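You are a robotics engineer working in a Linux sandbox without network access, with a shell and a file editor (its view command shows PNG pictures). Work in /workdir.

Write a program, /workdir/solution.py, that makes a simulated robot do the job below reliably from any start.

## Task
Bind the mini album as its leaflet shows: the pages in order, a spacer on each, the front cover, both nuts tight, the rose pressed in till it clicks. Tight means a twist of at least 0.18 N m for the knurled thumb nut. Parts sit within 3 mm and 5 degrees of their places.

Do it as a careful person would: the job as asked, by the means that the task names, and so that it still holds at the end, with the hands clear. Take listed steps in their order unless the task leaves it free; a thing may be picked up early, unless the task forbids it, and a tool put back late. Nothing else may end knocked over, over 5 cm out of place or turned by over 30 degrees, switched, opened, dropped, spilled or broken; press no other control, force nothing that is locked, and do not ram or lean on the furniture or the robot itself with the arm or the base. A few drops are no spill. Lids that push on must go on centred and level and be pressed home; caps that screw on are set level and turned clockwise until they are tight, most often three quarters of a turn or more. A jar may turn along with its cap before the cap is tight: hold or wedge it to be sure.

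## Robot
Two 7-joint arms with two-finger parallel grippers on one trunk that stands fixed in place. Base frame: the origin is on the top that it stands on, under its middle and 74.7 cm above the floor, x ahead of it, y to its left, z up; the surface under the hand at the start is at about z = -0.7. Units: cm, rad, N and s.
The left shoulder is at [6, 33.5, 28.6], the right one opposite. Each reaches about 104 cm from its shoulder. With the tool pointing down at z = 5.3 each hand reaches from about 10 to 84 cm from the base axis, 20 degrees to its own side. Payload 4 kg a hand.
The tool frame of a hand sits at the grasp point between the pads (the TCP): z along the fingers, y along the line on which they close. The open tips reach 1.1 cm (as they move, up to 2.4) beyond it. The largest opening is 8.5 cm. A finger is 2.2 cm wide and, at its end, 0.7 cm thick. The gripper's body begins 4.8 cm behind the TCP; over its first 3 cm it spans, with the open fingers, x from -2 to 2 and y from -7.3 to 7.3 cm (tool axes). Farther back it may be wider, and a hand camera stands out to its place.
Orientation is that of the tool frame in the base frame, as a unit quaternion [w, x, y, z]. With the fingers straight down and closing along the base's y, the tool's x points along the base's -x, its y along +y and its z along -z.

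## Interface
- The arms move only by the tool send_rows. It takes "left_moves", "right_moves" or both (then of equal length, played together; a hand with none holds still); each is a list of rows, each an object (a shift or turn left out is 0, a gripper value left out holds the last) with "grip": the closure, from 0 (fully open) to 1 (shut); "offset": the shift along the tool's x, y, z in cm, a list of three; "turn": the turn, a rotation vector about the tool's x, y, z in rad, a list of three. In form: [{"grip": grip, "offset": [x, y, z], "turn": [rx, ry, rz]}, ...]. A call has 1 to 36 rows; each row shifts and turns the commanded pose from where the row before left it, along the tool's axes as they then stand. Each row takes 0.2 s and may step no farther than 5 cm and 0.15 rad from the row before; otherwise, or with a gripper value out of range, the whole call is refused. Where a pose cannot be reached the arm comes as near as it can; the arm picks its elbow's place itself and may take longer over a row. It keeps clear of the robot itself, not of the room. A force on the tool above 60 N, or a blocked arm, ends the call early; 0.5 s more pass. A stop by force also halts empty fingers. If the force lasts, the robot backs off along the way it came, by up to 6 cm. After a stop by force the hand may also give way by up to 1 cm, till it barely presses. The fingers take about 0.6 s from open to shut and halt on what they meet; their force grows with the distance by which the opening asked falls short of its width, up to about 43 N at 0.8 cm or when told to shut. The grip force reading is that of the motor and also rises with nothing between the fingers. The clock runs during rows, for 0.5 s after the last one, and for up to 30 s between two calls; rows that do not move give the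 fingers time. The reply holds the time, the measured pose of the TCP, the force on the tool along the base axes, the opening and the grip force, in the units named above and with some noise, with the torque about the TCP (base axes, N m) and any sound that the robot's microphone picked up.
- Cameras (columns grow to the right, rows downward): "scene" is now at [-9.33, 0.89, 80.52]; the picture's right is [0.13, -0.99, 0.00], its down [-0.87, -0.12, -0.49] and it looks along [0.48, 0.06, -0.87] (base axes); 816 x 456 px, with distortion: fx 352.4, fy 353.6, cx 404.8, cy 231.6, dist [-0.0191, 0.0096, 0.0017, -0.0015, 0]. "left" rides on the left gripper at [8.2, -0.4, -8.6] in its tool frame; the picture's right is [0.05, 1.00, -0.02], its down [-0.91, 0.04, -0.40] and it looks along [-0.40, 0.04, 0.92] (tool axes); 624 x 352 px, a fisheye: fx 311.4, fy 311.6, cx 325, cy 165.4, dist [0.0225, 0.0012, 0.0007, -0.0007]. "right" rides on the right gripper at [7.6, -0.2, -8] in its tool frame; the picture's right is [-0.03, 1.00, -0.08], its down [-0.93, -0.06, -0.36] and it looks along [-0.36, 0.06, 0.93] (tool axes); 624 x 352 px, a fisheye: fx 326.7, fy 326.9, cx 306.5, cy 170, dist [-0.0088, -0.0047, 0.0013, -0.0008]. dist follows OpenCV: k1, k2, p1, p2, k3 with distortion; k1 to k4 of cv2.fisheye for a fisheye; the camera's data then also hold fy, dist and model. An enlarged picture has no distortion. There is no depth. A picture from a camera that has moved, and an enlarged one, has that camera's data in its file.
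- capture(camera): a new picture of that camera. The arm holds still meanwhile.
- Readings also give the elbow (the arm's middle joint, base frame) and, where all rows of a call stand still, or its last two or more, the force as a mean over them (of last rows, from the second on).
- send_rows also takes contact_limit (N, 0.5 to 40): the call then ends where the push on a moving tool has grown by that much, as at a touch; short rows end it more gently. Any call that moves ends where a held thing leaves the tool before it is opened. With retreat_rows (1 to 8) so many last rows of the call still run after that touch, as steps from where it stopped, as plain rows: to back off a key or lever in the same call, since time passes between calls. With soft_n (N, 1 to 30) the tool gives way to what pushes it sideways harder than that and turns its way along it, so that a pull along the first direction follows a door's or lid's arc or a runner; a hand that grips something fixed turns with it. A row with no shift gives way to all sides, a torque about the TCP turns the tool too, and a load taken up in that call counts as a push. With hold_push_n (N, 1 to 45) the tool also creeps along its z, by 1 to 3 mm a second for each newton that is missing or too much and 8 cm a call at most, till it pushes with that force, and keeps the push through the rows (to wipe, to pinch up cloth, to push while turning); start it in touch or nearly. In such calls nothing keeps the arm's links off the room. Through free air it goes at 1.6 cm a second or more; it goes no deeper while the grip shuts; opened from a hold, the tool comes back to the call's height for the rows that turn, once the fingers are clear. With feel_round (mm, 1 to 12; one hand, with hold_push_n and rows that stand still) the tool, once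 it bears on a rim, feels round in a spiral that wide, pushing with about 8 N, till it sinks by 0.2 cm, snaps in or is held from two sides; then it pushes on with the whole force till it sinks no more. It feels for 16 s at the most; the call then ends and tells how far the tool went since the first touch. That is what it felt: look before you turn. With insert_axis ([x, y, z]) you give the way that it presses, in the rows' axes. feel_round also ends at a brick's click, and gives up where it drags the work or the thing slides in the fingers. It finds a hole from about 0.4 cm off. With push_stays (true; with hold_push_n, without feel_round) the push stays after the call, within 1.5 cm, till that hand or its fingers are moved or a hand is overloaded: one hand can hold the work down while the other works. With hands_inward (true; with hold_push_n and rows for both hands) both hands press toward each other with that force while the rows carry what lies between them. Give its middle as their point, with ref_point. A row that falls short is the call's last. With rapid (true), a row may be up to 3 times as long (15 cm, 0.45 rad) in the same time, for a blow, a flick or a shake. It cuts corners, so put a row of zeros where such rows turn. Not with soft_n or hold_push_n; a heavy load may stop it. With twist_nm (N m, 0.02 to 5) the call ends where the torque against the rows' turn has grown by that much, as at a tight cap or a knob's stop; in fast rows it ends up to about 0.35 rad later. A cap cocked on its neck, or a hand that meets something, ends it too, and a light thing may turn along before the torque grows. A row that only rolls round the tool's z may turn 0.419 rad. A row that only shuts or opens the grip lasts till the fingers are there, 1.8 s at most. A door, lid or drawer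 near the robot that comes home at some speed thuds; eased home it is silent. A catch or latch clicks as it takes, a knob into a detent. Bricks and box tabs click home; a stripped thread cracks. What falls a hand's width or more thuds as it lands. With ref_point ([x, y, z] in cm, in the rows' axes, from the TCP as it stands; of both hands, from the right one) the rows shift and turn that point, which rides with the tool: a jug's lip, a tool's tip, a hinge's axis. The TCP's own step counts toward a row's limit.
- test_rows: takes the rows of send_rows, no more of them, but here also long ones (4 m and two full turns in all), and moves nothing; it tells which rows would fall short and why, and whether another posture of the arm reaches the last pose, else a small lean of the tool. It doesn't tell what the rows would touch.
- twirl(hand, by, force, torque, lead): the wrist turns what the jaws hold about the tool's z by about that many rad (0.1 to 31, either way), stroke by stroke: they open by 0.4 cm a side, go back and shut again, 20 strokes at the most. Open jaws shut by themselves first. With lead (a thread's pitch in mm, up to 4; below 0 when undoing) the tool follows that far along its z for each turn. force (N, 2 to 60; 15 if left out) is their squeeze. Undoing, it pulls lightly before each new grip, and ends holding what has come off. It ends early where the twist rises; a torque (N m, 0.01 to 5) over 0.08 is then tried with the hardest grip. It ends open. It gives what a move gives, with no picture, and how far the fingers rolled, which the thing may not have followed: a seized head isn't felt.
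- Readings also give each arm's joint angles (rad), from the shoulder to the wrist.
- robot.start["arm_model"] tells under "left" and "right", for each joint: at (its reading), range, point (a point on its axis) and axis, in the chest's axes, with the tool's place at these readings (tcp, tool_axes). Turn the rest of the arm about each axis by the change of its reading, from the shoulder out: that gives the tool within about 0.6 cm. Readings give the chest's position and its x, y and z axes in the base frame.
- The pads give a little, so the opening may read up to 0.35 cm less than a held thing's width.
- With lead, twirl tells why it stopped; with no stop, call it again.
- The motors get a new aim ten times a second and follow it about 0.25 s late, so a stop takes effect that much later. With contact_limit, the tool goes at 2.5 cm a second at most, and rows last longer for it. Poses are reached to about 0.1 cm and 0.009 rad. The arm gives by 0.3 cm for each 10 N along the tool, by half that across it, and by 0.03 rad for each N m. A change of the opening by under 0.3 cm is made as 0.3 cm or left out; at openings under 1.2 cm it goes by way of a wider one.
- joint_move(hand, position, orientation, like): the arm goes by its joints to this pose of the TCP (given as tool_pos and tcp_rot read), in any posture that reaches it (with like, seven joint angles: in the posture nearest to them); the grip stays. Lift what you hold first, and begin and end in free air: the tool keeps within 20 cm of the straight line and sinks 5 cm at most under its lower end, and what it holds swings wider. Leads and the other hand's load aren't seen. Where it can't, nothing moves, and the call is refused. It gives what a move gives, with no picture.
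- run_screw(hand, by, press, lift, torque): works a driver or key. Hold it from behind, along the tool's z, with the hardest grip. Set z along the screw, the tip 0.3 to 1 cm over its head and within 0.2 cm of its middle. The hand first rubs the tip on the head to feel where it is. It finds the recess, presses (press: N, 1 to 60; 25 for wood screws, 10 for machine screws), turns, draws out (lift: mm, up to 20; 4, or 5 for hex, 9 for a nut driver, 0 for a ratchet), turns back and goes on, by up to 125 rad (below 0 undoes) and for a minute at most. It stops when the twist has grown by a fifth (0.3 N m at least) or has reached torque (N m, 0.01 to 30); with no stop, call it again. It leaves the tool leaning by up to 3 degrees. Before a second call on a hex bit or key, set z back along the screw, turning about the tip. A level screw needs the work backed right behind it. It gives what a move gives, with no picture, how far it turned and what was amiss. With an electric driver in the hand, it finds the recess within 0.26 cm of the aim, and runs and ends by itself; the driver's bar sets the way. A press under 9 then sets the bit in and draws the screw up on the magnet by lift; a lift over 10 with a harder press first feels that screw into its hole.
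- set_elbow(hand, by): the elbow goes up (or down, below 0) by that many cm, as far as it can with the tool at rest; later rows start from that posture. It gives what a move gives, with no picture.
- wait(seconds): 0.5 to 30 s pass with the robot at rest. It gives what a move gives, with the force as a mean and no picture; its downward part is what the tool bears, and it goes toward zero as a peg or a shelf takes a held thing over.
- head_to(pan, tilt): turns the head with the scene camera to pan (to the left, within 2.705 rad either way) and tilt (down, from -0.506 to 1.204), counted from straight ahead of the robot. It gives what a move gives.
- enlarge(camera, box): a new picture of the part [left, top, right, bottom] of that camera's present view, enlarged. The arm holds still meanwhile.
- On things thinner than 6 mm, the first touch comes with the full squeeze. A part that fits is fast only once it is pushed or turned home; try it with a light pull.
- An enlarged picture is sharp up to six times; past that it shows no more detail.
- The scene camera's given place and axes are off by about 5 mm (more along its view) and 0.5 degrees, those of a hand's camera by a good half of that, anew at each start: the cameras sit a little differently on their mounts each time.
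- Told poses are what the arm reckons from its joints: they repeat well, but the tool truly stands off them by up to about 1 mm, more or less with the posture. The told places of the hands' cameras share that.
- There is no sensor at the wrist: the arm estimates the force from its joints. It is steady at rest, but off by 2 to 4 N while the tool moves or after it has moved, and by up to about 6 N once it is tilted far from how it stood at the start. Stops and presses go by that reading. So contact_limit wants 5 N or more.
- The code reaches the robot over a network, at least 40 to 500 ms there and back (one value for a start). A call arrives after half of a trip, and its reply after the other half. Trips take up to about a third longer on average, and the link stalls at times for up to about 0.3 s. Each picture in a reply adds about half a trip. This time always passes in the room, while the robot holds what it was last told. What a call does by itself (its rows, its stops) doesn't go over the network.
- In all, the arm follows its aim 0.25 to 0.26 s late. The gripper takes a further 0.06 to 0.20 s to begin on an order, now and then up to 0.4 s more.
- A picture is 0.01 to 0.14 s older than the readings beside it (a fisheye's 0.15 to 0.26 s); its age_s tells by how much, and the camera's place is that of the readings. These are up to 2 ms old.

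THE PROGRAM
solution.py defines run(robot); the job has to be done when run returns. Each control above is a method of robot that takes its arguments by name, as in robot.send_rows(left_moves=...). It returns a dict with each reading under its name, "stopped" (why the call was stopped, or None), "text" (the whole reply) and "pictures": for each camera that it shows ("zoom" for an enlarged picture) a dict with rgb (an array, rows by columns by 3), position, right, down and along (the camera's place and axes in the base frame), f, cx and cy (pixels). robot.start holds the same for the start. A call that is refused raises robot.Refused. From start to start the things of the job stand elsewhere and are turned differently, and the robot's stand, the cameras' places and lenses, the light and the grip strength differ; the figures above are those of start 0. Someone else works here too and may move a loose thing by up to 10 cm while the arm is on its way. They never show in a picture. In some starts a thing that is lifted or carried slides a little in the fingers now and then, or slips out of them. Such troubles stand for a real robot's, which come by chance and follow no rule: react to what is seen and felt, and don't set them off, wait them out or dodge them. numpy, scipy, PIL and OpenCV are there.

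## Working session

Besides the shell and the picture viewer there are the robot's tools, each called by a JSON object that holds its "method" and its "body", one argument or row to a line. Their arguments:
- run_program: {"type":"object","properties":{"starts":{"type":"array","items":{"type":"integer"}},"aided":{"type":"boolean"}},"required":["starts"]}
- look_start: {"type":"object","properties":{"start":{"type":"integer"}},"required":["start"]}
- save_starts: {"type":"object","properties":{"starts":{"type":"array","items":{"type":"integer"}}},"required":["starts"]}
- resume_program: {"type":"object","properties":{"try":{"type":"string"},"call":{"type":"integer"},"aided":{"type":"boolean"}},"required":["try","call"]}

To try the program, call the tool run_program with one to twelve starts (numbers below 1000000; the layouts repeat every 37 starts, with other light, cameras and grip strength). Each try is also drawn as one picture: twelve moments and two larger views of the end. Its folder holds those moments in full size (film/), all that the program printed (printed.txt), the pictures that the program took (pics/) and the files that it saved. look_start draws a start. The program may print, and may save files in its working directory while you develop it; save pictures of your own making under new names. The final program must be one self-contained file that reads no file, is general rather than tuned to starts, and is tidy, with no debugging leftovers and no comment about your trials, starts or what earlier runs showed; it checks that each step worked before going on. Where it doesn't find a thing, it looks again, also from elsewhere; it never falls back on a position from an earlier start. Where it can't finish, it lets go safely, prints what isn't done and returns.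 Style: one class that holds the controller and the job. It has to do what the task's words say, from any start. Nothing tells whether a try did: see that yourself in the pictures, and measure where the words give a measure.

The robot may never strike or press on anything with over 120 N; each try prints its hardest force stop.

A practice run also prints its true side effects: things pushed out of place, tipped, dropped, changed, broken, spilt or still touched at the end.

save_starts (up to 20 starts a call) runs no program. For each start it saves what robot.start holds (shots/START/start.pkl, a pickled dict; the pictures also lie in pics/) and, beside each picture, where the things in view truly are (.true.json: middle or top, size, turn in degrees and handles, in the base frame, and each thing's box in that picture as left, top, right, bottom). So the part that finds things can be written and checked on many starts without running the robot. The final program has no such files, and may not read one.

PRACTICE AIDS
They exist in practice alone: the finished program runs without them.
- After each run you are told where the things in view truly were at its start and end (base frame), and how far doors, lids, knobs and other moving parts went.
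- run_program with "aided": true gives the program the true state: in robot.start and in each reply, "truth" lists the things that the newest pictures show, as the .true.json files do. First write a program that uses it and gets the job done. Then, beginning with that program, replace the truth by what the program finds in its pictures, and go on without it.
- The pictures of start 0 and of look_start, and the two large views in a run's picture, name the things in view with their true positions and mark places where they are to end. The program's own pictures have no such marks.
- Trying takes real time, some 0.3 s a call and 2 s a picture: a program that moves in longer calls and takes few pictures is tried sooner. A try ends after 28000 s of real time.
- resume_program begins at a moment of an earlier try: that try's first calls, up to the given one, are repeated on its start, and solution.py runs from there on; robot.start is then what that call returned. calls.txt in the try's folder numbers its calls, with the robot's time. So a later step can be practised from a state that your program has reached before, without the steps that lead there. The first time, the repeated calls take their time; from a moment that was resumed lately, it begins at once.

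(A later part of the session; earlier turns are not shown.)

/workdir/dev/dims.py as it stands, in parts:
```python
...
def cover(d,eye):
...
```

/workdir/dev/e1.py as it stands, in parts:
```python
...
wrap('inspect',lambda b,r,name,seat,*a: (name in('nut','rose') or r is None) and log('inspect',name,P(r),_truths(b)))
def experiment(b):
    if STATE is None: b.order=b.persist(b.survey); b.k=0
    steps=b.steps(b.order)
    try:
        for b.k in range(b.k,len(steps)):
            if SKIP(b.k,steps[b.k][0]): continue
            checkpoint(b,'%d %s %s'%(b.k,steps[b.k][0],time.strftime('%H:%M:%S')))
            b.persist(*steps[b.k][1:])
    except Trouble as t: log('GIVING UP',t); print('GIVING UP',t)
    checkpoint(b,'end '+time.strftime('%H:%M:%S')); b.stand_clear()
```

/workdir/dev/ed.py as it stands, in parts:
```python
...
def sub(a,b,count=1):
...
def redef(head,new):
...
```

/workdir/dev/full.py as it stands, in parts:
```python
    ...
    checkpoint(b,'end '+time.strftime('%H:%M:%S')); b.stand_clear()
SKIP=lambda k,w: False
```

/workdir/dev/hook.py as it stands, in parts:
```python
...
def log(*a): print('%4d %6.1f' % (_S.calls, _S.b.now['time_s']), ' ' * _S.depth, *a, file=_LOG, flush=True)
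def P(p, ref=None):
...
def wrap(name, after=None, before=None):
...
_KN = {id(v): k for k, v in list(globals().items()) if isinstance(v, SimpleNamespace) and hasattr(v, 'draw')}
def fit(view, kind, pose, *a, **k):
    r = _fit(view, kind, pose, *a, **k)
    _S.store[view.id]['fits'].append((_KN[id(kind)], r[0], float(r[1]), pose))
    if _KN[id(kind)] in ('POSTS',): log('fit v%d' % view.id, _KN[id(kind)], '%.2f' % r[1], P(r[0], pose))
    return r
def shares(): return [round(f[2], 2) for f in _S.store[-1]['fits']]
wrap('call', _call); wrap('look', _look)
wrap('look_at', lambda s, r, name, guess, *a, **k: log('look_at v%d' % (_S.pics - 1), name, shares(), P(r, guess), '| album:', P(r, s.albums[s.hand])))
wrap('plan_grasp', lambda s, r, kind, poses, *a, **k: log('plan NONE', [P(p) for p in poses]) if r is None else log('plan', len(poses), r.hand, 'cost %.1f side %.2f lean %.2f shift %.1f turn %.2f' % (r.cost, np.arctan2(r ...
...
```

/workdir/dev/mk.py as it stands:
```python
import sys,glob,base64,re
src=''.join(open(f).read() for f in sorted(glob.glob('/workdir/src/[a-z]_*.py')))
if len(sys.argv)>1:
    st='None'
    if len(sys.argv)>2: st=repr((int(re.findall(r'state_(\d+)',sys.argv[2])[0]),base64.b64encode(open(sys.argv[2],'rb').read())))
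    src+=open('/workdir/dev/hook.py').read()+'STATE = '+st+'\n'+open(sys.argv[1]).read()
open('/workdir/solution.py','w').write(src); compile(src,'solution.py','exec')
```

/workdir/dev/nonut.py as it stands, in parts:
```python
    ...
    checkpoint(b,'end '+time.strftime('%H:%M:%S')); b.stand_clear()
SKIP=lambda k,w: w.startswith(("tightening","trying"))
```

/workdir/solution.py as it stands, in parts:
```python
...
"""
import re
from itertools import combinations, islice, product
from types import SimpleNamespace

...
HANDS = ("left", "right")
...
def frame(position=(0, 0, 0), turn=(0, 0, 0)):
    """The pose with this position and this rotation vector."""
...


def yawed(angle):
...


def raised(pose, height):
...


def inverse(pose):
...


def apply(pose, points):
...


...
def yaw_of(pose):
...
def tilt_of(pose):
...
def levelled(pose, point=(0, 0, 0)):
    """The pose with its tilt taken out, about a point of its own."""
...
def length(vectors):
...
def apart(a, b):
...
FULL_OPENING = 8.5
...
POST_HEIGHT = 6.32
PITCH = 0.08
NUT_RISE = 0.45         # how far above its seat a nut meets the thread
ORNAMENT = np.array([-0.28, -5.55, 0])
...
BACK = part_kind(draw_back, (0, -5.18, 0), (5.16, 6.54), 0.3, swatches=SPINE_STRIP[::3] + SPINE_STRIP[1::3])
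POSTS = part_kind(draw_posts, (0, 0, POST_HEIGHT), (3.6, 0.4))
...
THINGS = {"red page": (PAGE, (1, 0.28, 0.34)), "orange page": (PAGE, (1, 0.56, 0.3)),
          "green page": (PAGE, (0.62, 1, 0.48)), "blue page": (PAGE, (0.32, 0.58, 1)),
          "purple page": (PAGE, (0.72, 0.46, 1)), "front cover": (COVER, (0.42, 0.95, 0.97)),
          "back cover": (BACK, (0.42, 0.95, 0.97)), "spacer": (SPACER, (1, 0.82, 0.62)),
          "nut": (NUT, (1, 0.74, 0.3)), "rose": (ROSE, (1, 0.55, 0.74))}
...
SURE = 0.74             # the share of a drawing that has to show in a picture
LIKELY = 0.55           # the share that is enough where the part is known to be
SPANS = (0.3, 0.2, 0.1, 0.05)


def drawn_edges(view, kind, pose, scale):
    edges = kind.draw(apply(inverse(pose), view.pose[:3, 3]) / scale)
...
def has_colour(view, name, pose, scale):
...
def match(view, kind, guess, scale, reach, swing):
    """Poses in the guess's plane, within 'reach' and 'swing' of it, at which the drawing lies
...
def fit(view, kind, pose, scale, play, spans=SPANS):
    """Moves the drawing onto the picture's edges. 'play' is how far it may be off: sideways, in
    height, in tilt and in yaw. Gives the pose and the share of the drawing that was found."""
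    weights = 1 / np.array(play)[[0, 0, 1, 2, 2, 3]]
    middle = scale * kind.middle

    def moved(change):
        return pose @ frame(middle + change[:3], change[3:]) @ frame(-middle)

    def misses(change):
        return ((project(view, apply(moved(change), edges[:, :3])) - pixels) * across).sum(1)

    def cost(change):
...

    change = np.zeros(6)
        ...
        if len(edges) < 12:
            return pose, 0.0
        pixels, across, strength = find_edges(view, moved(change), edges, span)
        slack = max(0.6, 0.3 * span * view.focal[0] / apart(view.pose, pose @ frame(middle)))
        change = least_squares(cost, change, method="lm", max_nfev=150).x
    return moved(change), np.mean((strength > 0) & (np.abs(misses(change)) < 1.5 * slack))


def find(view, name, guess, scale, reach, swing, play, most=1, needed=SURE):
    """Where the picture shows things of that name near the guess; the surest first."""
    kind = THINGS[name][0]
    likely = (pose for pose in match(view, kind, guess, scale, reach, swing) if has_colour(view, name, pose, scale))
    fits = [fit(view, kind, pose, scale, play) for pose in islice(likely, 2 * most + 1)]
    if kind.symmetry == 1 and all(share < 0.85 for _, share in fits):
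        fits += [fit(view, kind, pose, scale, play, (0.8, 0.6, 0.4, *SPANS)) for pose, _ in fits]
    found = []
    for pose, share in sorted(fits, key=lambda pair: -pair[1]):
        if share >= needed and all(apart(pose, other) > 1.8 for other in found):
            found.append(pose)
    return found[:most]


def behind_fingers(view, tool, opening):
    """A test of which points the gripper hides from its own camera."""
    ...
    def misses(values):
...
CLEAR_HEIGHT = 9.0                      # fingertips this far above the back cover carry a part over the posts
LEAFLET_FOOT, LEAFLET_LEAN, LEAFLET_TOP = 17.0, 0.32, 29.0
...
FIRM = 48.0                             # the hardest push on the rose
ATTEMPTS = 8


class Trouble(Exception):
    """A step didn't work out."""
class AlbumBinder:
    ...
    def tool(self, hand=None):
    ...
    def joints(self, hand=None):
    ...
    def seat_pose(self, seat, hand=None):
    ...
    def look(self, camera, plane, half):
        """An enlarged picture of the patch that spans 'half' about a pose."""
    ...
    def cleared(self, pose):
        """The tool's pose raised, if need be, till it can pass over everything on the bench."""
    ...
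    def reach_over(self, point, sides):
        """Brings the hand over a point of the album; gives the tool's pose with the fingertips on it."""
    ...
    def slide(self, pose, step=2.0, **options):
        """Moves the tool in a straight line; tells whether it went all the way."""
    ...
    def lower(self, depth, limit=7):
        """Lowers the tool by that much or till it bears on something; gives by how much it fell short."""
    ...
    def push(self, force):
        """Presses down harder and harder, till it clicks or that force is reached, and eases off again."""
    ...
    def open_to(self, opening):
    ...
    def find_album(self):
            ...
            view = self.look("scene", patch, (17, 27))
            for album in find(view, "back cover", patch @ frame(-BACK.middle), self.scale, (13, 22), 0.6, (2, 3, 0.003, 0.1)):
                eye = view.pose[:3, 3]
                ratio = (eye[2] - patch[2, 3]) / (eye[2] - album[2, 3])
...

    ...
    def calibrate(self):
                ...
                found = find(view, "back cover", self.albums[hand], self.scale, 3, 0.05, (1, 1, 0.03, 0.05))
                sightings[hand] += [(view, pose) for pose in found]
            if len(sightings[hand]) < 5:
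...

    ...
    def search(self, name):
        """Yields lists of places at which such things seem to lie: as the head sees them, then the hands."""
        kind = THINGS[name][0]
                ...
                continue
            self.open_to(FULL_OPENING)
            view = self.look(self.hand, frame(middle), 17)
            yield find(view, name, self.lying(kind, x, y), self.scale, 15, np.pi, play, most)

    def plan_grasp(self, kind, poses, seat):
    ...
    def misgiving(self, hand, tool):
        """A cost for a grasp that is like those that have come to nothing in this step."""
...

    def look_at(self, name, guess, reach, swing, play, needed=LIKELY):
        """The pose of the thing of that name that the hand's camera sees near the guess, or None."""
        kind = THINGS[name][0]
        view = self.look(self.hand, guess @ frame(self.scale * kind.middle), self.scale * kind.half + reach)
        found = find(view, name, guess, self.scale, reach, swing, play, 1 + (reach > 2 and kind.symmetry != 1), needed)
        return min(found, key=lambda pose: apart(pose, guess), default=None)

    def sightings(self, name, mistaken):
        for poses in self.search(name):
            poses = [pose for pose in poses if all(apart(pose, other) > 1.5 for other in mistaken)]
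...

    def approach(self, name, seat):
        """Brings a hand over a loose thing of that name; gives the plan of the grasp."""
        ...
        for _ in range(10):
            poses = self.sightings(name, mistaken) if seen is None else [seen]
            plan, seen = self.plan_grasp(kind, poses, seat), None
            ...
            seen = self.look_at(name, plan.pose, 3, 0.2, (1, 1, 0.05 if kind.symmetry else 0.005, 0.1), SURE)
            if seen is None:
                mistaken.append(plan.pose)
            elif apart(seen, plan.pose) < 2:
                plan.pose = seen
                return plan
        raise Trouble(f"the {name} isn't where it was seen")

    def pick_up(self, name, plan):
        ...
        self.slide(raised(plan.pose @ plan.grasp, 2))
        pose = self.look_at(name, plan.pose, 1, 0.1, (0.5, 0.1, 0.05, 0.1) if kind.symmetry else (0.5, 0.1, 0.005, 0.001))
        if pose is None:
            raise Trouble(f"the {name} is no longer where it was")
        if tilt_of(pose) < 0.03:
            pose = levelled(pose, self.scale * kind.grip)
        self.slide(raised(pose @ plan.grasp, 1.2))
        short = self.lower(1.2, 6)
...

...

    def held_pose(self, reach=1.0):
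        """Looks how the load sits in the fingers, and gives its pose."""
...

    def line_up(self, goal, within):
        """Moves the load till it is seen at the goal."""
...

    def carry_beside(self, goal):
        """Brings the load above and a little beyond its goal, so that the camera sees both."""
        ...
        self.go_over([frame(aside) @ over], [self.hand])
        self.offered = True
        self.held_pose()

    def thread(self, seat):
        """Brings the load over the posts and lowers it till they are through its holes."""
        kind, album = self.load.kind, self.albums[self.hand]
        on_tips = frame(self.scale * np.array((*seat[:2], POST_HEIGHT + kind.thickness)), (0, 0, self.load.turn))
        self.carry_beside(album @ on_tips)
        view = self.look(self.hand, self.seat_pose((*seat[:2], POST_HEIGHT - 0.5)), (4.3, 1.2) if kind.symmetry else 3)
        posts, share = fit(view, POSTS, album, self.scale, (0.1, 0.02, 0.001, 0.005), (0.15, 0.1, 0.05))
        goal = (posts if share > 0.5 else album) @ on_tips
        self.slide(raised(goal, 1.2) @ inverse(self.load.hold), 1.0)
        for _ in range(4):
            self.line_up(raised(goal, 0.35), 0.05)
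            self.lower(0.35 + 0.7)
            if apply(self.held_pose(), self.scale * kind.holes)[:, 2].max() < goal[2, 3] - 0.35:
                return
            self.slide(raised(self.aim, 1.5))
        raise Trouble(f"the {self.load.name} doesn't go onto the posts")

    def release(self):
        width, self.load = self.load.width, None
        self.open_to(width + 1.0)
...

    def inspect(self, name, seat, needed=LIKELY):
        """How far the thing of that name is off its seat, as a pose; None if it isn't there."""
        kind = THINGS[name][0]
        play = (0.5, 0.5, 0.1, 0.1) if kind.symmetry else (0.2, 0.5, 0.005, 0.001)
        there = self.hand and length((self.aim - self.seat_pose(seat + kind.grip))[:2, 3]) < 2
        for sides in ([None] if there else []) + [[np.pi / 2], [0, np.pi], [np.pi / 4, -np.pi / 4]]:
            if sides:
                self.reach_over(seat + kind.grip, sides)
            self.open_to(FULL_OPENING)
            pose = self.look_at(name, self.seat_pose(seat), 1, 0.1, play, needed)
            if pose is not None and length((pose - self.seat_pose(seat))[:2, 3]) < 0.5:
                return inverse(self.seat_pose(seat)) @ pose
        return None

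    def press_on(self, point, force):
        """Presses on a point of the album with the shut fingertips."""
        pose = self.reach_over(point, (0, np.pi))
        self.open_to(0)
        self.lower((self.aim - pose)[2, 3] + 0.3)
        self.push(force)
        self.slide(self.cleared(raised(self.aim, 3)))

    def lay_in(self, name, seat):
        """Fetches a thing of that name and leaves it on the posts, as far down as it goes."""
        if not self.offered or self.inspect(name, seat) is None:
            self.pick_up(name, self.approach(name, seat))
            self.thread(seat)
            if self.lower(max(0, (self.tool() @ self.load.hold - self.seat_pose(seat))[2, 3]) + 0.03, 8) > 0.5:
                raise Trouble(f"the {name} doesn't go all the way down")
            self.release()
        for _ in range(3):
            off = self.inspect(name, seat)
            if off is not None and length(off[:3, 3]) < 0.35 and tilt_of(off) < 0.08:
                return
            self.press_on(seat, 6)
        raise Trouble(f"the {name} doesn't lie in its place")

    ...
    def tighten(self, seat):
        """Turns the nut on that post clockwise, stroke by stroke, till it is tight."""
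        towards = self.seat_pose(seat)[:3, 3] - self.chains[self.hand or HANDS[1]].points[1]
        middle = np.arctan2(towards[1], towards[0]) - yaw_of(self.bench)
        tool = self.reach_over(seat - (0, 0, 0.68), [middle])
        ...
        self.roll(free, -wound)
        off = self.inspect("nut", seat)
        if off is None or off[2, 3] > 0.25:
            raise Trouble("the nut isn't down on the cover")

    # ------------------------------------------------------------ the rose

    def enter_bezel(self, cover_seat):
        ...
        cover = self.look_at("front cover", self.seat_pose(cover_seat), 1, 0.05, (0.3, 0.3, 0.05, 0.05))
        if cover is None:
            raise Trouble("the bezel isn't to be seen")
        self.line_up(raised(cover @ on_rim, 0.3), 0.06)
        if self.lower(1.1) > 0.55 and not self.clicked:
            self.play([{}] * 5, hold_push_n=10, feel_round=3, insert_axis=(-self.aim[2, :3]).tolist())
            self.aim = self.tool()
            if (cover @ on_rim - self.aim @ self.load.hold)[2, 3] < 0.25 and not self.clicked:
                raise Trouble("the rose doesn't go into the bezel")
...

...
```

```bash
cd /workdir && cp -r src dev/src_bak2 && python3 - <<'E'
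exec(open('dev/ed.py').read())
redef("def find(view, name", '''
def find(view, name, guess, scale, reach, swing, play, most=1, needed=SURE):
    """The things of that name that the picture shows near the guess, the surest first: for each
    its pose and the share of its drawing that was found."""
    kind = THINGS[name][0]
    likely = (pose for pose in match(view, kind, guess, scale, reach, swing) if has_colour(view, name, pose, scale))
    fits = [fit(view, kind, pose, scale, play) for pose in islice(likely, 2 * most + 1)]
    if kind.symmetry == 1 and all(seen.share < 0.85 for seen in fits):
        fits += [fit(view, kind, seen.pose, scale, play, (0.8, 0.6, 0.4, *SPANS)) for seen in fits]
    found = []
    for seen in sorted(fits, key=lambda seen: -seen.share):
        if seen.share >= needed and all(apart(seen.pose, other.pose) > 1.8 for other in found):
            found.append(seen)
    return found[:most]
''')
sub("            return pose, 0.0\n","            return Sighting(pose, 0.0)\n")
sub("    return moved(change), np.mean((strength > 0) & (np.abs(misses(change)) < 1.5 * slack))","    return Sighting(moved(change), np.mean((strength > 0) & (np.abs(misses(change)) < 1.5 * slack)))")
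sub("""height, in tilt and in yaw. Gives the pose and the share of the drawing that was found.\"\"\"""","""height, in tilt and in yaw.\"\"\"""")
sub('''The things of that name that the picture shows near the guess, the surest first: for each
    its pose and the share of its drawing that was found."""''','''The things of that name that the picture shows near the guess; the surest first."""''')
sub("SPANS = (0.3, 0.2, 0.1, 0.05)\n","SPANS = (0.3, 0.2, 0.1, 0.05)\n\nSighting = namedtuple(\"Sighting\", \"pose share\")\n")
sub("import re\n","import re\nfrom collections import namedtuple\n")
sub('''            for album in find(view, "back cover", patch @ frame(-BACK.middle), self.scale, (13, 22), 0.6, (2, 3, 0.003, 0.1)):
''','''            guess = patch @ frame(-BACK.middle)
            for album, _ in find(view, "back cover", guess, self.scale, (13, 22), 0.6, (2, 3, 0.003, 0.1)):
''')
sub("[(view, pose) for pose in found]","[(view, seen.pose) for seen in found]")
sub('''"""Yields lists of places at which such things seem to lie: as the head sees them, then the hands."""''','''"""Yields lists of such things as they seem to lie about: as the head sees them, then the hands."""''')
redef("def look_at(self", '''
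    def look_at(self, name, guess, reach, swing, play, needed=LIKELY):
        """The thing of that name that the hand's camera sees nearest to the guess, or None."""
        kind = THINGS[name][0]
        view = self.look(self.hand, guess @ frame(self.scale * kind.middle), self.scale * kind.half + reach)
        most = 2 if reach > 2 and kind.symmetry != 1 else 1
        found = find(view, name, guess, self.scale, reach, swing, play, most, needed)
        return min(found, key=lambda seen: apart(seen.pose, guess), default=None)
''')
redef("def sightings(self", '''
    def whereabouts(self, name, mistaken):
        for found in self.search(name):
            poses = [pose for pose, _ in found if all(apart(pose, other) > 1.5 for other in mistaken)]
            if poses:
                return poses
        raise Trouble(f"no {name} is to be seen within reach")
''')
sub("self.sightings(name, mistaken) if seen is None else [seen]","[seen.pose] if seen else self.whereabouts(name, mistaken)")
sub('''            if seen is None:
                mistaken.append(plan.pose)
            elif apart(seen, plan.pose) < 2:
                plan.pose = seen
''','''            if not seen:
                mistaken.append(plan.pose)
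            elif apart(seen.pose, plan.pose) < 2:
                plan.pose = seen.pose
''')
sub('''        pose = self.look_at(name, plan.pose, 1, 0.1, (0.5, 0.1, 0.05, 0.1) if kind.symmetry else (0.5, 0.1, 0.005, 0.001))
        if pose is None:
            raise Trouble(f"the {name} is no longer where it was")
        if tilt_of(pose) < 0.03:
            pose = levelled(pose, self.scale * kind.grip)
''','''        play = (0.5, 0.1, 0.05, 0.1) if kind.symmetry else (0.5, 0.1, 0.005, 0.001)
        seen = self.look_at(name, plan.pose, 1, 0.1, play)
        if not seen:
            raise Trouble(f"the {name} is no longer where it was")
        pose = levelled(seen.pose, self.scale * kind.grip) if tilt_of(seen.pose) < 0.03 else seen.pose
''')
redef("def held_pose(self", '''
    def look_at_load(self):
        """Takes note of how the load sits in the fingers; gives the share of its drawing that shows."""
        load = self.load
        play = (0.3, 0.15, 0.08, 0.1) if load.kind.symmetry else (0.3, 0.02, 0.01, 0.001)
        seen = self.look_at(load.name, self.tool() @ load.hold, 1, 0.4, play)
        if not seen:
            return 0.0
        load.hold = inverse(self.tool()) @ seen.pose
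        return seen.share
''')
redef("def line_up(self", '''
    def line_up(self, goal):
        """Brings the load just above a pose; gives the share of its drawing that shows there."""
        self.slide(raised(goal, 1.2) @ inverse(self.load.hold), 1.0)
        share = self.look_at_load()
        if not share:
            raise Trouble(f"the {self.load.name} doesn't sit in the fingers as it should")
        self.slide(raised(goal, HOVER) @ inverse(self.load.hold))
        return share
''')
sub('''        self.offered = True
        self.held_pose()
''','''        self.offered = True
        self.look_at_load()

    def shift_album(self, off):
        """Takes note that the album stands that far off its known pose."""
        shift = frame((*off[:2, 3], 0), (0, 0, yaw_of(off)))
        self.albums = {hand: album @ shift for hand, album in self.albums.items()}

    def find_posts(self, seat, half):
        """Looks where exactly the posts about a seat stand."""
        album = self.albums[self.hand]
        for reach in (0, 1):
            view = self.look(self.hand, self.seat_pose((*seat[:2], POST_HEIGHT - 0.5)), np.add(half, reach))
            fits = [fit(view, POSTS, album @ frame((x, y, 0)), self.scale, (0.1, 0.02, 0.001, 0.005), (0.15, 0.1, 0.05))
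                    for x, y in product(np.linspace(-reach, reach, 8 * reach + 1), repeat=2)]
            posts = max(fits, key=lambda seen: seen.share)
            if posts.share > LIKELY:
                return self.shift_album(inverse(album) @ posts.pose)
''')
redef("def thread(self", '''
    def thread(self, seat):
        """Brings the load over the posts and lowers it along them; where it catches or bends, it is
        lifted off again and set over by a hair."""
        load = self.load
        tips = (*seat[:2], POST_HEIGHT + load.kind.thickness)
        self.carry_beside(self.seat_pose(tips) @ yawed(load.turn))
        self.find_posts(seat, (4.3, 1.2) if load.kind.symmetry else 3)
        for nudge in NUDGES:
            goal = self.seat_pose(tips) @ frame((*nudge, 0), (0, 0, load.turn))
            share = self.line_up(goal)
            self.lower(HOVER + 0.7)
            unbent = self.look_at_load() > 0.87 * share
            height = apply(self.tool() @ load.hold, self.scale * load.kind.holes)[:, 2].max()
            if unbent and height < goal[2, 3] - 0.35:
                if self.lower(max(0, height - self.seat_pose(seat)[2, 3]) + 0.02, 8) < 0.3:
                    return
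        raise Trouble(f"the {load.name} doesn't go onto the posts")
''')
sub("ATTEMPTS = 8\n","""HOVER = 0.35                            # from this far above, a part is lowered onto the posts or into the bezel
NUDGES = 0.04 * np.array([(0, 0), (0, 0), (1, 0), (-1, 0), (0, 1), (0, -1)])
ATTEMPTS = 8
""")
redef("def inspect(self", '''
    def inspect(self, name, seat, needed=LIKELY):
        """How far the thing of that name is off its seat, as a pose; None if it isn't there."""
        kind = THINGS[name][0]
        play = (0.5, 0.5, 0.1, 0.1) if kind.symmetry else (0.2, 0.5, 0.005, 0.001)
        above = (*(seat + kind.grip)[:2], CLEAR_HEIGHT)
        there = self.hand and length((self.aim - self.seat_pose(above))[:2, 3]) < 2
        for sides in [[]] * bool(there) + [[np.pi / 2], [0, np.pi], [np.pi / 4, -np.pi / 4]]:
            try:
                if sides:
                    self.reach_over(above, sides)
            except Trouble:
                continue
            self.open_to(FULL_OPENING)
            seen = self.look_at(name, self.seat_pose(seat), 1, 0.1, play, needed)
            if seen and length((seen.pose - self.seat_pose(seat))[:2, 3]) < 0.8:
                return inverse(self.seat_pose(seat)) @ seen.pose
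        return None
''')
redef("def press_on(self", '''
    def press_on(self, point, force):
        """Presses on a point of the album with the shut fingertips; gives how far above it they stopped."""
        pose = self.reach_over(point, (0, np.pi))
        self.open_to(0)
        self.lower((self.aim - pose)[2, 3] + 0.5)
        self.push(force)
        height = (self.aim - pose)[2, 3]
        self.slide(self.cleared(raised(self.aim, 3)))
        return height
''')
redef("def lay_in(self", '''
    def lay_in(self, name, seat):
        """Fetches a thing of that name and leaves it on the posts, as far down as it goes."""
        off = self.inspect(name, seat) if self.offered else None
        if off is None:
            self.pick_up(name, self.approach(name, seat))
            self.thread(seat)
            self.release()
            off = self.inspect(name, seat)
        if off is None:
            raise Trouble(f"the {name} isn't on the posts")
        if (off[2, 3] > 0.35 or tilt_of(off) > 0.08) and self.press_on(seat, 6) > 0.3:
            raise Trouble(f"the {name} doesn't go all the way down")
''')
sub('''        towards = self.seat_pose(seat)[:3, 3] - self.chains[self.hand or HANDS[1]].points[1]
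''','''        off = self.inspect("nut", seat)
        if off is not None and length(off[:2, 3]) > 0.2:
            self.shift_album(off)
        free_run = 0 if off is None else (off[2, 3] - 0.1) * 2 * np.pi / PITCH
        towards = self.seat_pose(seat)[:3, 3] - self.chains[self.hand or HANDS[1]].points[1]
''')
sub('''        self.open_to(FULL_OPENING)
        nut = self.look_at("nut", self.seat_pose(seat), 1, 0, (0.1, 0.5, 0.005, 0.001))
        free_run = 0 if nut is None else ((nut - self.seat_pose(seat))[2, 3] - 0.1) * 2 * np.pi / PITCH
''','')
sub('''        if cover is None:
            raise Trouble("the bezel isn't to be seen")
        self.line_up(raised(cover @ on_rim, 0.3), 0.06)
        if self.lower(1.1) > 0.55 and not self.clicked:''','''        if not cover:
            raise Trouble("the bezel isn't to be seen")
        self.line_up(cover.pose @ on_rim)
        if self.lower(HOVER + 0.8) > 0.55 and not self.clicked:''')
sub("if (cover @ on_rim - self.aim","if (cover.pose @ on_rim - self.aim")
h=open('dev/hook.py').read()
h=h.replace("name, shares(), P(r, guess), '| album:', P(r, s.albums[s.hand])))","name, shares(), P(r and r.pose, guess), '| album:', P(r and r.pose, s.albums[s.hand])))")
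h=h.replace("    if _KN[id(kind)] in ('POSTS',): log(","    if _KN[id(kind)] in ('POSTS',) and (len(_S.store[view.id]['fits'])<2 or r[1]>0.55): log(")
open('dev/hook.py','w').write(h)
e=open('dev/e1.py').read()
e=e.replace("def experiment(b):","""wrap('press_on',lambda b,r,*a: log('push: press_on',a,'%.2f'%r))
_n=[0]
wrap('thread',lambda b,r,*a: _n[0]>1 and log('catch: threaded at try',_n[0]),lambda b,*a: _n.__setitem__(0,0))
wrap('line_up',lambda b,r,g: (_n.__setitem__(0,_n[0]+1), log('lined up',P(b.tool()@b.load.hold,g))))
def experiment(b):""")
open('dev/e1.py','w').write(e)
open('dev/full.py','w').write(e+'SKIP=lambda k,w: False\n')
open('dev/nonut.py','w').write(e+'SKIP=lambda k,w: w.startswith(("tightening","trying"))\n')
E
python3 dev/mk.py && python3 -m pyflakes solution.py 2>&1 | head; awk 'length>120{print FILENAME": "FNR": "$0}' solution.py; grep -n "held_pose\|look_at(" solution.py; sed -n '/def calibrate(self/,/def lying/p' solution.py
```

```text
python3.13: No module named pyflakes
solution.py: 844:             sheet = self.bench @ frame((LEAFLET_FOOT + 1.3, side, -1), (0, LEAFLET_LEAN - np.pi / 2, 0)) @ frame((20, 0, 0))
solution.py: 929:             pick_cost += np.repeat(0.5 * (ways - ways.min()) + [self.misgiving(hand, pose @ grasp) for pose in poses], 2)
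943:    def look_at(self, name, guess, reach, swing, play, needed=LIKELY):
971:            seen = self.look_at(name, plan.pose, 3, 0.2, (1, 1, 0.05 if kind.symmetry else 0.005, 0.1), SURE)
986:        seen = self.look_at(name, plan.pose, 1, 0.1, play)
1009:        seen = self.look_at(load.name, self.tool() @ load.hold, 1, 0.4, play)
1085:            seen = self.look_at(name, self.seat_pose(seat), 1, 0.1, play, needed)
1167:        cover = self.look_at("front cover", self.seat_pose(cover_seat), 1, 0.05, (0.3, 0.3, 0.05, 0.05))
    def calibrate(self):
        """Looks at the back cover's dotted paper from all round with each hand."""
        stations = [(-1.2, 0, 0, 0, 10), (0, 0, 2, 6, 12), (0, 0, -3, -6, 12), (0, 0, -5, 3, 18),
                    (0, 0, 4, -3, 18), (0, 0.3, 0, 0, 9.5), (0, -0.25, 0, 0, 10), (1.2, 0, 0, 0, 10)]
        sightings = {hand: [] for hand in HANDS}
        for hand in HANDS:
            towards = self.bench[:3, 3] - self.chains[hand].points[1]
            side = np.arctan2(towards[1], towards[0]) + 1.3
            for turn, lean, x, y, z in stations:
                tips = self.bench[:3, 3] + apply(yawed(side + turn), (x - z * np.tan(lean), y, z))
                try:
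                    self.go_over([hand_pose(tips, side + turn, lean)], [hand])
                except Trouble:
                    continue
                view = self.look(hand, self.bench, 9.5)
                found = find(view, "back cover", self.albums[hand], self.scale, 3, 0.05, (1, 1, 0.03, 0.05))
                sightings[hand] += [(view, seen.pose) for seen in found]
            if len(sightings[hand]) < 5:
                raise Trouble(f"the {hand} hand's camera doesn't make out the back cover")
            self.whites[hand] = np.mean([paper_white(view, pose, self.scale) for view, pose in sightings[hand]], 0)
        corrections, self.albums, self.scale = calibration(sightings, self.scale)
        self.corrections.update(corrections)
        self.albums = {hand: frame(album[:3, 3], (0, 0, yaw_of(album))) for hand, album in self.albums.items()}
        self.bench = self.seat_pose(BACK.middle)

    def survey(self):
        """Finds the album and sets the cameras right; gives the order of the pages."""
        self.park()
        self.find_album()
        order = self.read_leaflet()
        self.calibrate()
        return order

    # ------------------------------------------------------------ fetching a part

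    def lying(self, kind, x, y):
```

```bash
cd /workdir && python3 - <<'E'
exec(open('dev/ed.py').read())
sub('''            sheet = self.bench @ frame((LEAFLET_FOOT + 1.3, side, -1), (0, LEAFLET_LEAN - np.pi / 2, 0)) @ frame((20, 0, 0))
''','''            foot = self.bench @ frame((LEAFLET_FOOT + 1.3, side, -1), (0, LEAFLET_LEAN - np.pi / 2, 0))
            sheet = foot @ frame((20, 0, 0))
''')
sub('''            pick_cost += np.repeat(0.5 * (ways - ways.min()) + [self.misgiving(hand, pose @ grasp) for pose in poses], 2)
            pick_cost += np.abs(picks - self.joints(hand)).max(1)
''','''            pick_cost += np.repeat([self.misgiving(hand, pose @ grasp) for pose in poses], 2)
            pick_cost += np.repeat(0.5 * (ways - ways.min()), 2) + np.abs(picks - self.joints(hand)).max(1)
''')
sub("height < goal[2, 3] - 0.35","height < goal[2, 3] - 0.25")
sub("NUT_RISE = 0.45","NUT_RISE = 0.55")
sub('''            fits = [fit(view, POSTS, album @ frame((x, y, 0)), self.scale, (0.1, 0.02, 0.001, 0.005), (0.15, 0.1, 0.05))
                    for x, y in product(np.linspace(-reach, reach, 8 * reach + 1), repeat=2)]
''','''            shifts = product(np.linspace(-reach, reach, 8 * reach + 1), repeat=2)
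            fits = [fit(view, POSTS, album @ frame((x, y, 0)), self.scale, play, (0.15, 0.1, 0.05)) for x, y in shifts]
''')
sub('''        album = self.albums[self.hand]
        for reach in (0, 1):''','''        album, play = self.albums[self.hand], (0.1, 0.02, 0.001, 0.005)
        for reach in (0, 1):''')
E
python3 dev/mk.py && awk 'length>120{print FNR": "$0}' solution.py; python3 dev/mk.py dev/full.py; nproc
```

```text
2
```

{"method": "run_program", "body": {
  "starts": [50,56,83,95,102,75,105,79],
  "aided": true
}}

```text
start 50: the program ran to its end; ended at 830 s after 534 calls; force stops 0; side effects: none; picture: runs/020_start50/film.png
truly, at the start (base frame, cm): red album page middle [24.4, 45.0, 1.0], turned -89.0 degrees; spine spacer middle [39.1, -16.7, 0.2], turned 80.0 degrees; orange album page middle [37.6, 29.3, 1.0], turned -89.0 degrees; spine spacer middle [38.9, -22.3, 0.2], turned -89.0 degrees; green album page middle [37.9, -7.1, 1.0], turned -89.0 degrees; spine spacer middle [39.1, -25.9, 0.2], turned -88.0 degrees; blue album page middle [37.4, 45.1, 1.0], turned -89.0 degrees; spine spacer middle [24.1, -18.9, 0.2], turned -86.0 degrees; purple album page middle [24.5, 29.2, 1.0], turned -89.0 degrees; spine spacer middle [23.1, -23.6, 0.2], turned -94.0 degrees; album front cover middle [24.9, -7.2, 1.1], turned -89.0 degrees; knurled thumb nut middle [25.1, -28.3, 0.3], turned 107.0 degrees; knurled thumb nut middle [20.2, -30.4, 0.3], turned 103.0 degrees; resin rose middle [40.5, 17.7, 0.7], turned -89.0 degrees; light box leaflet middle [58.0, -11.2, 11.4], turned -89.0 degrees; album leaflet middle [56.8, 38.3, 11.4], turned -92.0 degrees
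truly, at the end (base frame, cm): red album page middle [29.4, 11.0, 0.6], turned -90.0 degrees; spine spacer middle [29.3, 16.2, 0.7], turned 90.0 degrees; orange album page middle [29.4, 11.0, 1.5], turned -90.0 degrees; spine spacer middle [29.4, 16.2, 3.8], turned -90.0 degrees; green album page middle [29.4, 11.0, 2.5], turned -89.0 degrees; spine spacer middle [29.4, 16.2, 4.8], turned -89.0 degrees; blue album page middle [29.4, 11.0, 3.5], turned -90.0 degrees; spine spacer middle [29.4, 16.2, 1.7], turned -90.0 degrees; purple album page middle [29.4, 11.1, 4.5], turned -90.0 degrees; spine spacer middle [29.4, 16.2, 2.7], turned -90.0 degrees; album front cover middle [29.5, 10.9, 5.7], turned -90.0 degrees; knurled thumb nut middle [25.1, -28.3, 0.3], turned 107.0 degrees; knurled thumb nut middle [20.2, -30.4, 0.3], turned 103.0 degrees; resin rose middle [40.5, 17.7, 0.7], turned -89.0 degrees
Trying again: the spacer is no longer where it was.
Trying again: the front cover doesn't go all the way down.
Trying again: the front cover doesn't go all the way down.
Trying again: the front cover doesn't go all the way down.
Trying again: the front cover doesn't go all the way down.
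Trying again: the front cover doesn't go all the way down.
Trying again: the front cover doesn't go all the way down.
Trying again: the front cover doesn't go all the way down.
GIVING UP the front cover doesn't go all the way down

start 56: the program ran to its end; ended at 956 s after 616 calls; force stops 0; side effects: none; picture: runs/020_start56/film.png
truly, at the start (base frame, cm): red album page middle [34.1, 40.5, 1.6], turned -100.0 degrees; spine spacer middle [38.2, -23.8, 0.8], turned 63.0 degrees; orange album page middle [44.2, 22.8, 1.6], turned -100.0 degrees; spine spacer middle [33.9, -29.3, 0.8], turned 87.0 degrees; green album page middle [38.1, -12.9, 1.6], turned -100.0 degrees; spine spacer middle [33.8, -34.2, 0.8], turned 92.0 degrees; blue album page middle [46.9, 38.3, 1.6], turned -100.0 degrees; spine spacer middle [23.4, -21.7, 0.8], turned 80.0 degrees; purple album page middle [31.4, 25.0, 1.6], turned -100.0 degrees; spine spacer middle [22.5, -26.7, 0.8], turned 85.0 degrees; album front cover middle [25.2, -10.7, 1.7], turned -100.0 degrees; knurled thumb nut middle [23.7, -30.6, 1.0], turned -31.0 degrees; knurled thumb nut middle [16.4, -29.6, 1.0], turned 108.0 degrees; resin rose middle [45.0, 10.9, 1.3], turned -100.0 degrees; light box leaflet middle [57.1, -20.6, 12.3], turned -100.0 degrees; album leaflet middle [63.6, 25.8, 12.3], turned -97.0 degrees
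truly, at the end (base frame, cm): red album page middle [32.9, 6.3, 1.2], turned -99.0 degrees; spine spacer middle [33.8, 11.4, 2.3], turned 80.0 degrees; orange album page middle [32.9, 6.3, 2.2], turned -100.0 degrees; spine spacer middle [33.8, 11.3, 4.2], turned 80.0 degrees; green album page middle [32.9, 6.3, 3.2], turned -100.0 degrees; spine spacer middle [33.8, 11.4, 5.3], turned -100.0 degrees; blue album page middle [32.9, 6.2, 4.2], turned -100.0 degrees; spine spacer middle [33.8, 11.4, 1.3], turned 80.0 degrees; purple album page middle [32.9, 6.3, 5.2], turned -100.0 degrees; spine spacer middle [33.8, 11.4, 3.3], turned 80.0 degrees; album front cover middle [32.9, 6.2, 6.2], turned -100.0 degrees; knurled thumb nut middle [30.6, 12.0, 6.5], turned -27.0 degrees; knurled thumb nut middle [37.0, 10.9, 6.5], turned 112.0 degrees; resin rose middle [32.0, 5.1, 7.1], turned -103.0 degrees

start 83: the program ran to its end; ended at 1032 s after 651 calls; force stops 0; side effects: none; picture: runs/020_start83/film.png
truly, at the start (base frame, cm): red album page middle [20.1, 50.4, 1.9], turned -81.0 degrees; spine spacer middle [43.4, -8.8, 1.1], turned 94.0 degrees; orange album page middle [35.5, 36.7, 1.9], turned -81.0 degrees; spine spacer middle [45.1, -16.0, 1.1], turned -70.0 degrees; green album page middle [41.2, 0.4, 1.9], turned -81.0 degrees; spine spacer middle [45.3, -21.8, 1.1], turned 82.0 degrees; blue album page middle [33.1, 52.5, 1.9], turned -81.0 degrees; spine spacer middle [28.0, -14.5, 1.1], turned -86.0 degrees; purple album page middle [22.5, 34.6, 1.9], turned -81.0 degrees; spine spacer middle [31.5, -17.6, 1.1], turned 97.0 degrees; album front cover middle [28.2, -1.6, 2.0], turned -81.0 degrees; knurled thumb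 nut middle [36.1, -23.0, 1.2], turned 19.0 degrees; knurled thumb nut middle [29.6, -22.0, 1.2], turned -65.0 degrees; resin rose middle [40.1, 25.5, 1.6], turned -81.0 degrees; album leaflet middle [54.7, 43.8, 12.3], turned -81.0 degrees; light box leaflet middle [61.6, -0.6, 12.3], turned -81.0 degrees
truly, at the end (base frame, cm): red album page middle [29.6, 26.0, 1.8], turned 69.0 degrees; spine spacer middle [27.7, 21.1, 1.7], turned -111.0 degrees; orange album page middle [29.5, 25.9, 2.8], turned 69.0 degrees; spine spacer middle [27.6, 20.8, 4.8], turned 69.0 degrees; green album page middle [29.5, 25.8, 3.8], turned 69.0 degrees; spine spacer middle [27.6, 20.7, 5.8], turned -111.0 degrees; blue album page middle [29.6, 25.7, 4.8], turned 69.0 degrees; spine spacer middle [27.7, 21.0, 2.7], turned 69.0 degrees; purple album page middle [29.5, 25.7, 5.8], turned 69.0 degrees; spine spacer middle [27.7, 20.9, 3.7], turned -111.0 degrees; album front cover middle [29.5, 25.7, 7.1], turned 69.0 degrees; knurled thumb nut middle [30.7, 19.5, 7.0], turned 148.0 degrees; knurled thumb nut middle [29.0, -8.2, 1.2], turned 75.0 degrees; resin rose middle [39.0, 28.4, 1.6], turned -84.0 degrees
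Trying again: the spacer has slipped out of the fingers.
Trying again: the nut has slipped out of the fingers.
Trying again: the fingers don't find the nut.
Trying again: the right arm has no free way.
Trying again: the right arm has no free way.
Trying again: the right arm has no free way.
Trying again: the right arm has no free way.
Trying again: the right arm has no free way.
Trying again: the right arm has no free way.
GIVING UP the right arm has no free way

start 95: the program ran to its end; ended at 1117 s after 663 calls; force stops 0; side effects: none; picture: runs/020_start95/film.png
truly, at the start (base frame, cm): red album page middle [18.0, 47.3, 1.5], turned -81.0 degrees; spine spacer middle [39.8, -12.2, 0.7], turned -81.0 degrees; orange album page middle [33.3, 33.5, 1.5], turned -81.0 degrees; spine spacer middle [41.5, -18.5, 0.7], turned 89.0 degrees; green album page middle [38.7, -2.6, 1.5], turned -81.0 degrees; spine spacer middle [42.8, -23.9, 0.7], turned 104.0 degrees; blue album page middle [30.9, 49.2, 1.5], turned -81.0 degrees; spine spacer middle [25.5, -16.3, 0.7], turned 98.0 degrees; purple album page middle [20.3, 31.5, 1.5], turned -81.0 degrees; spine spacer middle [27.7, -21.4, 0.7], turned -87.0 degrees; album front cover middle [26.4, -5.1, 1.6], turned -82.0 degrees; knurled thumb nut middle [34.9, -26.1, 0.8], turned 163.0 degrees; knurled thumb nut middle [23.5, -26.3, 0.8], turned -70.0 degrees; resin rose middle [37.8, 22.3, 1.2], turned -81.0 degrees; album leaflet middle [52.5, 42.9, 13.5], turned -81.0 degrees; light box leaflet middle [59.1, -3.9, 13.5], turned -81.0 degrees
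truly, at the end (base frame, cm): red album page middle [27.7, 14.2, 1.1], turned -82.0 degrees; spine spacer middle [27.0, 19.4, 2.2], turned -82.0 degrees; orange album page middle [27.7, 14.2, 2.1], turned -82.0 degrees; spine spacer middle [27.0, 19.3, 4.1], turned 98.0 degrees; green album page middle [27.7, 14.1, 3.1], turned -82.0 degrees; spine spacer middle [27.0, 19.3, 5.1], turned -82.0 degrees; blue album page middle [27.7, 14.1, 4.0], turned -82.0 degrees; spine spacer middle [27.0, 19.4, 1.2], turned 98.0 degrees; purple album page middle [27.8, 14.1, 5.0], turned -82.0 degrees; spine spacer middle [27.0, 19.3, 3.1], turned -82.0 degrees; album front cover middle [27.8, 14.1, 6.1], turned -82.0 degrees; knurled thumb nut middle [23.7, 18.9, 6.5], turned -70.0 degrees; knurled thumb nut middle [30.2, 19.8, 6.4], turned -20.0 degrees; resin rose middle [27.2, 12.7, 7.0], turned -82.0 degrees
Trying again: the green page has slipped out of the fingers.
Trying again: the nut has slipped out of the fingers.

start 102: the program ran to its end; ended at 1040 s after 601 calls; force stops 0; side effects: none; picture: runs/020_start102/film.png
truly, at the start (base frame, cm): red album page middle [17.1, 47.9, 1.2], turned -82.0 degrees; spine spacer middle [40.6, -14.3, 0.3], turned 91.0 degrees; orange album page middle [32.9, 33.4, 1.2], turned -82.0 degrees; spine spacer middle [39.6, -21.2, 0.3], turned 100.0 degrees; green album page middle [38.3, -4.1, 1.2], turned -82.0 degrees; spine spacer middle [40.0, -27.8, 0.3], turned -73.0 degrees; blue album page middle [30.6, 49.8, 1.2], turned -82.0 degrees; spine spacer middle [24.7, -18.5, 0.3], turned 110.0 degrees; purple album page middle [19.5, 31.5, 1.2], turned -82.0 degrees; spine spacer middle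 [27.2, -22.9, 0.3], turned 98.0 degrees; album front cover middle [24.8, -6.0, 1.3], turned -82.0 degrees; knurled thumb nut middle [30.0, -27.0, 0.5], turned 76.0 degrees; knurled thumb nut middle [25.5, -28.9, 0.5], turned 46.0 degrees; resin rose middle [37.6, 21.8, 0.8], turned -82.0 degrees; album leaflet middle [51.5, 39.7, 11.7], turned -82.0 degrees; light box leaflet middle [58.4, -4.8, 11.7], turned -82.0 degrees
truly, at the end (base frame, cm): red album page middle [27.0, 13.4, 0.8], turned -82.0 degrees; spine spacer middle [26.3, 18.8, 0.8], turned 98.0 degrees; orange album page middle [27.0, 13.4, 1.8], turned -82.0 degrees; spine spacer middle [26.3, 18.8, 4.0], turned 98.0 degrees; green album page middle [27.0, 13.4, 2.8], turned -82.0 degrees; spine spacer middle [26.2, 18.8, 5.0], turned -82.0 degrees; blue album page middle [27.0, 13.4, 3.9], turned -82.0 degrees; spine spacer middle [26.2, 18.8, 1.9], turned 98.0 degrees; purple album page middle [27.0, 13.4, 4.9], turned -82.0 degrees; spine spacer middle [26.2, 18.9, 2.9], turned 98.0 degrees; album front cover middle [27.0, 13.4, 6.0], turned -82.0 degrees; knurled thumb nut middle [22.9, 18.4, 6.4], turned 156.0 degrees; knurled thumb nut middle [29.6, 19.3, 6.4], turned 125.0 degrees; resin rose middle [37.5, 21.8, 0.8], turned -82.0 degrees
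Trying again: a place is out of reach.
Trying again: a place is out of reach.
Trying again: a place is out of reach.
Trying again: a place is out of reach.
Trying again: a place is out of reach.
Trying again: a place is out of reach.
Trying again: a place is out of reach.
GIVING UP a place is out of reach

start 75: the program ran to its end; ended at 1502 s after 882 calls; force stops 0; side effects: none; picture: runs/020_start75/film.png
truly, at the start (base frame, cm): red album page middle [32.3, 15.4, 1.3], turned -102.0 degrees; spine spacer middle [31.9, -50.7, 0.4], turned 100.0 degrees; orange album page middle [42.0, -3.2, 1.2], turned -102.0 degrees; spine spacer middle [30.8, -55.8, 0.4], turned 78.0 degrees; green album page middle [34.3, -39.5, 1.3], turned -102.0 degrees; spine spacer middle [31.3, -59.9, 0.4], turned 81.0 degrees; blue album page middle [45.3, 12.6, 1.3], turned -102.0 degrees; spine spacer middle [19.5, -49.1, 0.4], turned 70.0 degrees; purple album page middle [28.9, -0.4, 1.3], turned -102.0 degrees; spine spacer middle [15.7, -53.0, 0.4], turned 70.0 degrees; album front cover middle [21.3, -36.7, 1.3], turned -102.0 degrees; knurled thumb nut middle [21.5, -57.9, 0.6], turned -34.0 degrees; knurled thumb nut middle [13.5, -56.6, 0.6], turned -37.0 degrees; resin rose middle [42.3, -15.4, 0.9], turned -102.0 degrees; album back cover middle [29.7, -19.6, 3.4], turned -102.0 degrees; album leaflet middle [61.8, -2.9, 13.1], turned -101.0 degrees
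truly, at the end (base frame, cm): red album page middle [24.2, -12.9, 1.3], turned 120.0 degrees; spine spacer middle [26.9, -17.5, 1.1], turned 120.0 degrees; orange album page middle [24.2, -12.9, 2.3], turned 120.0 degrees; spine spacer middle [26.9, -17.6, 2.1], turned -60.0 degrees; green album page middle [24.2, -13.0, 3.3], turned 120.0 degrees; spine spacer middle [26.9, -17.6, 3.1], turned 120.0 degrees; blue album page middle [24.3, -13.1, 4.3], turned 120.0 degrees; spine spacer middle [27.0, -17.7, 4.1], turned -60.0 degrees; purple album page middle [24.4, -13.2, 5.3], turned 120.0 degrees; spine spacer middle [27.1, -17.8, 5.2], turned -60.0 degrees; album front cover middle [24.5, -13.3, 6.7], turned 120.0 degrees; knurled thumb nut middle [19.7, -55.0, 0.6], turned 106.0 degrees; knurled thumb nut middle [30.0, -16.3, 6.4], turned -30.0 degrees; resin rose middle [42.6, -15.3, 0.9], turned -101.0 degrees
Trying again: the blue page has slipped out of the fingers.
Trying again: the nut has slipped out of the fingers.
Trying again: the nut doesn't go onto the posts.
Trying again: the fingers don't find the nut.
Trying again: the fingers don't find the nut.
Trying again: the fingers don't find the nut.
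Trying again: the fingers don't find the nut.
Trying again: the fingers don't find the nut.
Trying again: the fingers don't find the nut.
Trying again: the fingers don't find the nut.
GIVING UP the fingers don't find the nut

start 105: the program ran to its end; ended at 1010 s after 634 calls; force stops 0; side effects: none; picture: runs/020_start105/film.png
truly, at the start (base frame, cm): red album page middle [36.1, 37.6, 1.5], turned -100.0 degrees; spine spacer middle [38.7, -30.4, 0.7], turned 97.0 degrees; orange album page middle [46.7, 18.7, 1.5], turned -100.0 degrees; spine spacer middle [37.5, -36.4, 0.7], turned 90.0 degrees; green album page middle [39.8, -18.9, 1.5], turned -100.0 degrees; spine spacer middle [34.9, -41.6, 0.7], turned 80.0 degrees; blue album page middle [49.6, 35.2, 1.5], turned -100.0 degrees; spine spacer middle [25.5, -28.3, 0.7], turned 77.0 degrees; purple album page middle [33.1, 21.2, 1.5], turned -100.0 degrees; spine spacer middle [22.3, -31.8, 0.7], turned -110.0 degrees; album front cover middle [27.6, -16.7, 1.6], turned -103.0 degrees; knurled thumb nut middle [26.0, -37.5, 0.8], turned -124.0 degrees; knurled thumb nut middle [16.8, -36.9, 0.8], turned 141.0 degrees; resin rose middle [47.4, 6.2, 1.2], turned -100.0 degrees; album back cover middle [34.6, 1.5, 3.8], turned -100.0 degrees; album work board middle [36.5, 1.1, 0.2], turned -100.0 degrees
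truly, at the end (base frame, cm): red album page middle [34.6, 1.5, 1.1], turned -100.0 degrees; spine spacer middle [35.6, 6.9, 2.2], turned 80.0 degrees; orange album page middle [34.6, 1.5, 2.1], turned -100.0 degrees; spine spacer middle [35.6, 6.9, 4.3], turned 80.0 degrees; green album page middle [34.6, 1.5, 3.1], turned -100.0 degrees; spine spacer middle [35.6, 6.9, 5.4], turned 80.0 degrees; blue album page middle [34.7, 1.5, 4.2], turned -100.0 degrees; spine spacer middle [35.6, 6.9, 1.2], turned 80.0 degrees; purple album page middle [34.7, 1.5, 5.2], turned -100.0 degrees; spine spacer middle [35.6, 6.9, 3.3], turned -100.0 degrees; album front cover middle [34.7, 1.5, 6.4], turned -100.0 degrees; knurled thumb nut middle [32.2, 7.6, 6.7], turned 178.0 degrees; knurled thumb nut middle [39.0, 6.3, 6.7], turned 83.0 degrees; resin rose middle [33.7, 0.3, 7.3], turned -94.0 degrees
Trying again: the spacer is no longer where it was.

start 79: the program ran to its end; ended at 1149 s after 642 calls; force stops 0; side effects: none; picture: runs/020_start79/film.png
truly, at the start (base frame, cm): red album page middle [26.6, 43.5, 2.0], turned -94.0 degrees; spine spacer middle [35.5, -23.8, 1.1], turned -94.0 degrees; orange album page middle [39.2, 25.9, 2.0], turned -94.0 degrees; spine spacer middle [34.7, -27.9, 1.1], turned 86.0 degrees; green album page middle [36.6, -12.5, 2.0], turned -94.0 degrees; spine spacer middle [33.9, -33.6, 1.1], turned -98.0 degrees; blue album page middle [40.3, 42.6, 2.0], turned -94.0 degrees; spine spacer middle [20.0, -21.2, 1.1], turned -91.0 degrees; purple album page middle [25.4, 26.8, 2.0], turned -94.0 degrees; spine spacer middle [21.7, -27.3, 1.1], turned 60.0 degrees; album front cover middle [22.8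, -11.5, 2.1], turned -94.0 degrees; knurled thumb nut middle [21.4, -35.3, 1.3], turned -136.0 degrees; knurled thumb nut middle [18.1, -32.9, 1.3], turned -140.0 degrees; resin rose middle [41.3, 13.4, 1.7], turned -94.0 degrees; album leaflet middle [58.6, 29.0, 13.4], turned -93.0 degrees; light box leaflet middle [56.0, -17.1, 13.4], turned -94.0 degrees
truly, at the end (base frame, cm): red album page middle [29.0, 7.3, 1.6], turned -94.0 degrees; spine spacer middle [29.5, 12.7, 2.7], turned -94.0 degrees; orange album page middle [29.0, 7.3, 2.6], turned -94.0 degrees; spine spacer middle [29.5, 12.7, 4.8], turned 85.0 degrees; green album page middle [29.0, 7.3, 3.6], turned -95.0 degrees; spine spacer middle [29.5, 12.8, 5.9], turned -95.0 degrees; blue album page middle [29.0, 7.3, 4.7], turned -95.0 degrees; spine spacer middle [29.4, 12.8, 1.6], turned -94.0 degrees; purple album page middle [29.0, 7.3, 5.7], turned -95.0 degrees; album front cover middle [29.0, 7.2, 6.9], turned -95.0 degrees; knurled thumb nut middle [26.0, 13.0, 7.2], turned -124.0 degrees; knurled thumb nut middle [32.9, 12.5, 7.2], turned -145.0 degrees; resin rose middle [28.1, 5.9, 7.8], turned -94.0 degrees
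Trying again: the nut has slipped out of the fingers.
```

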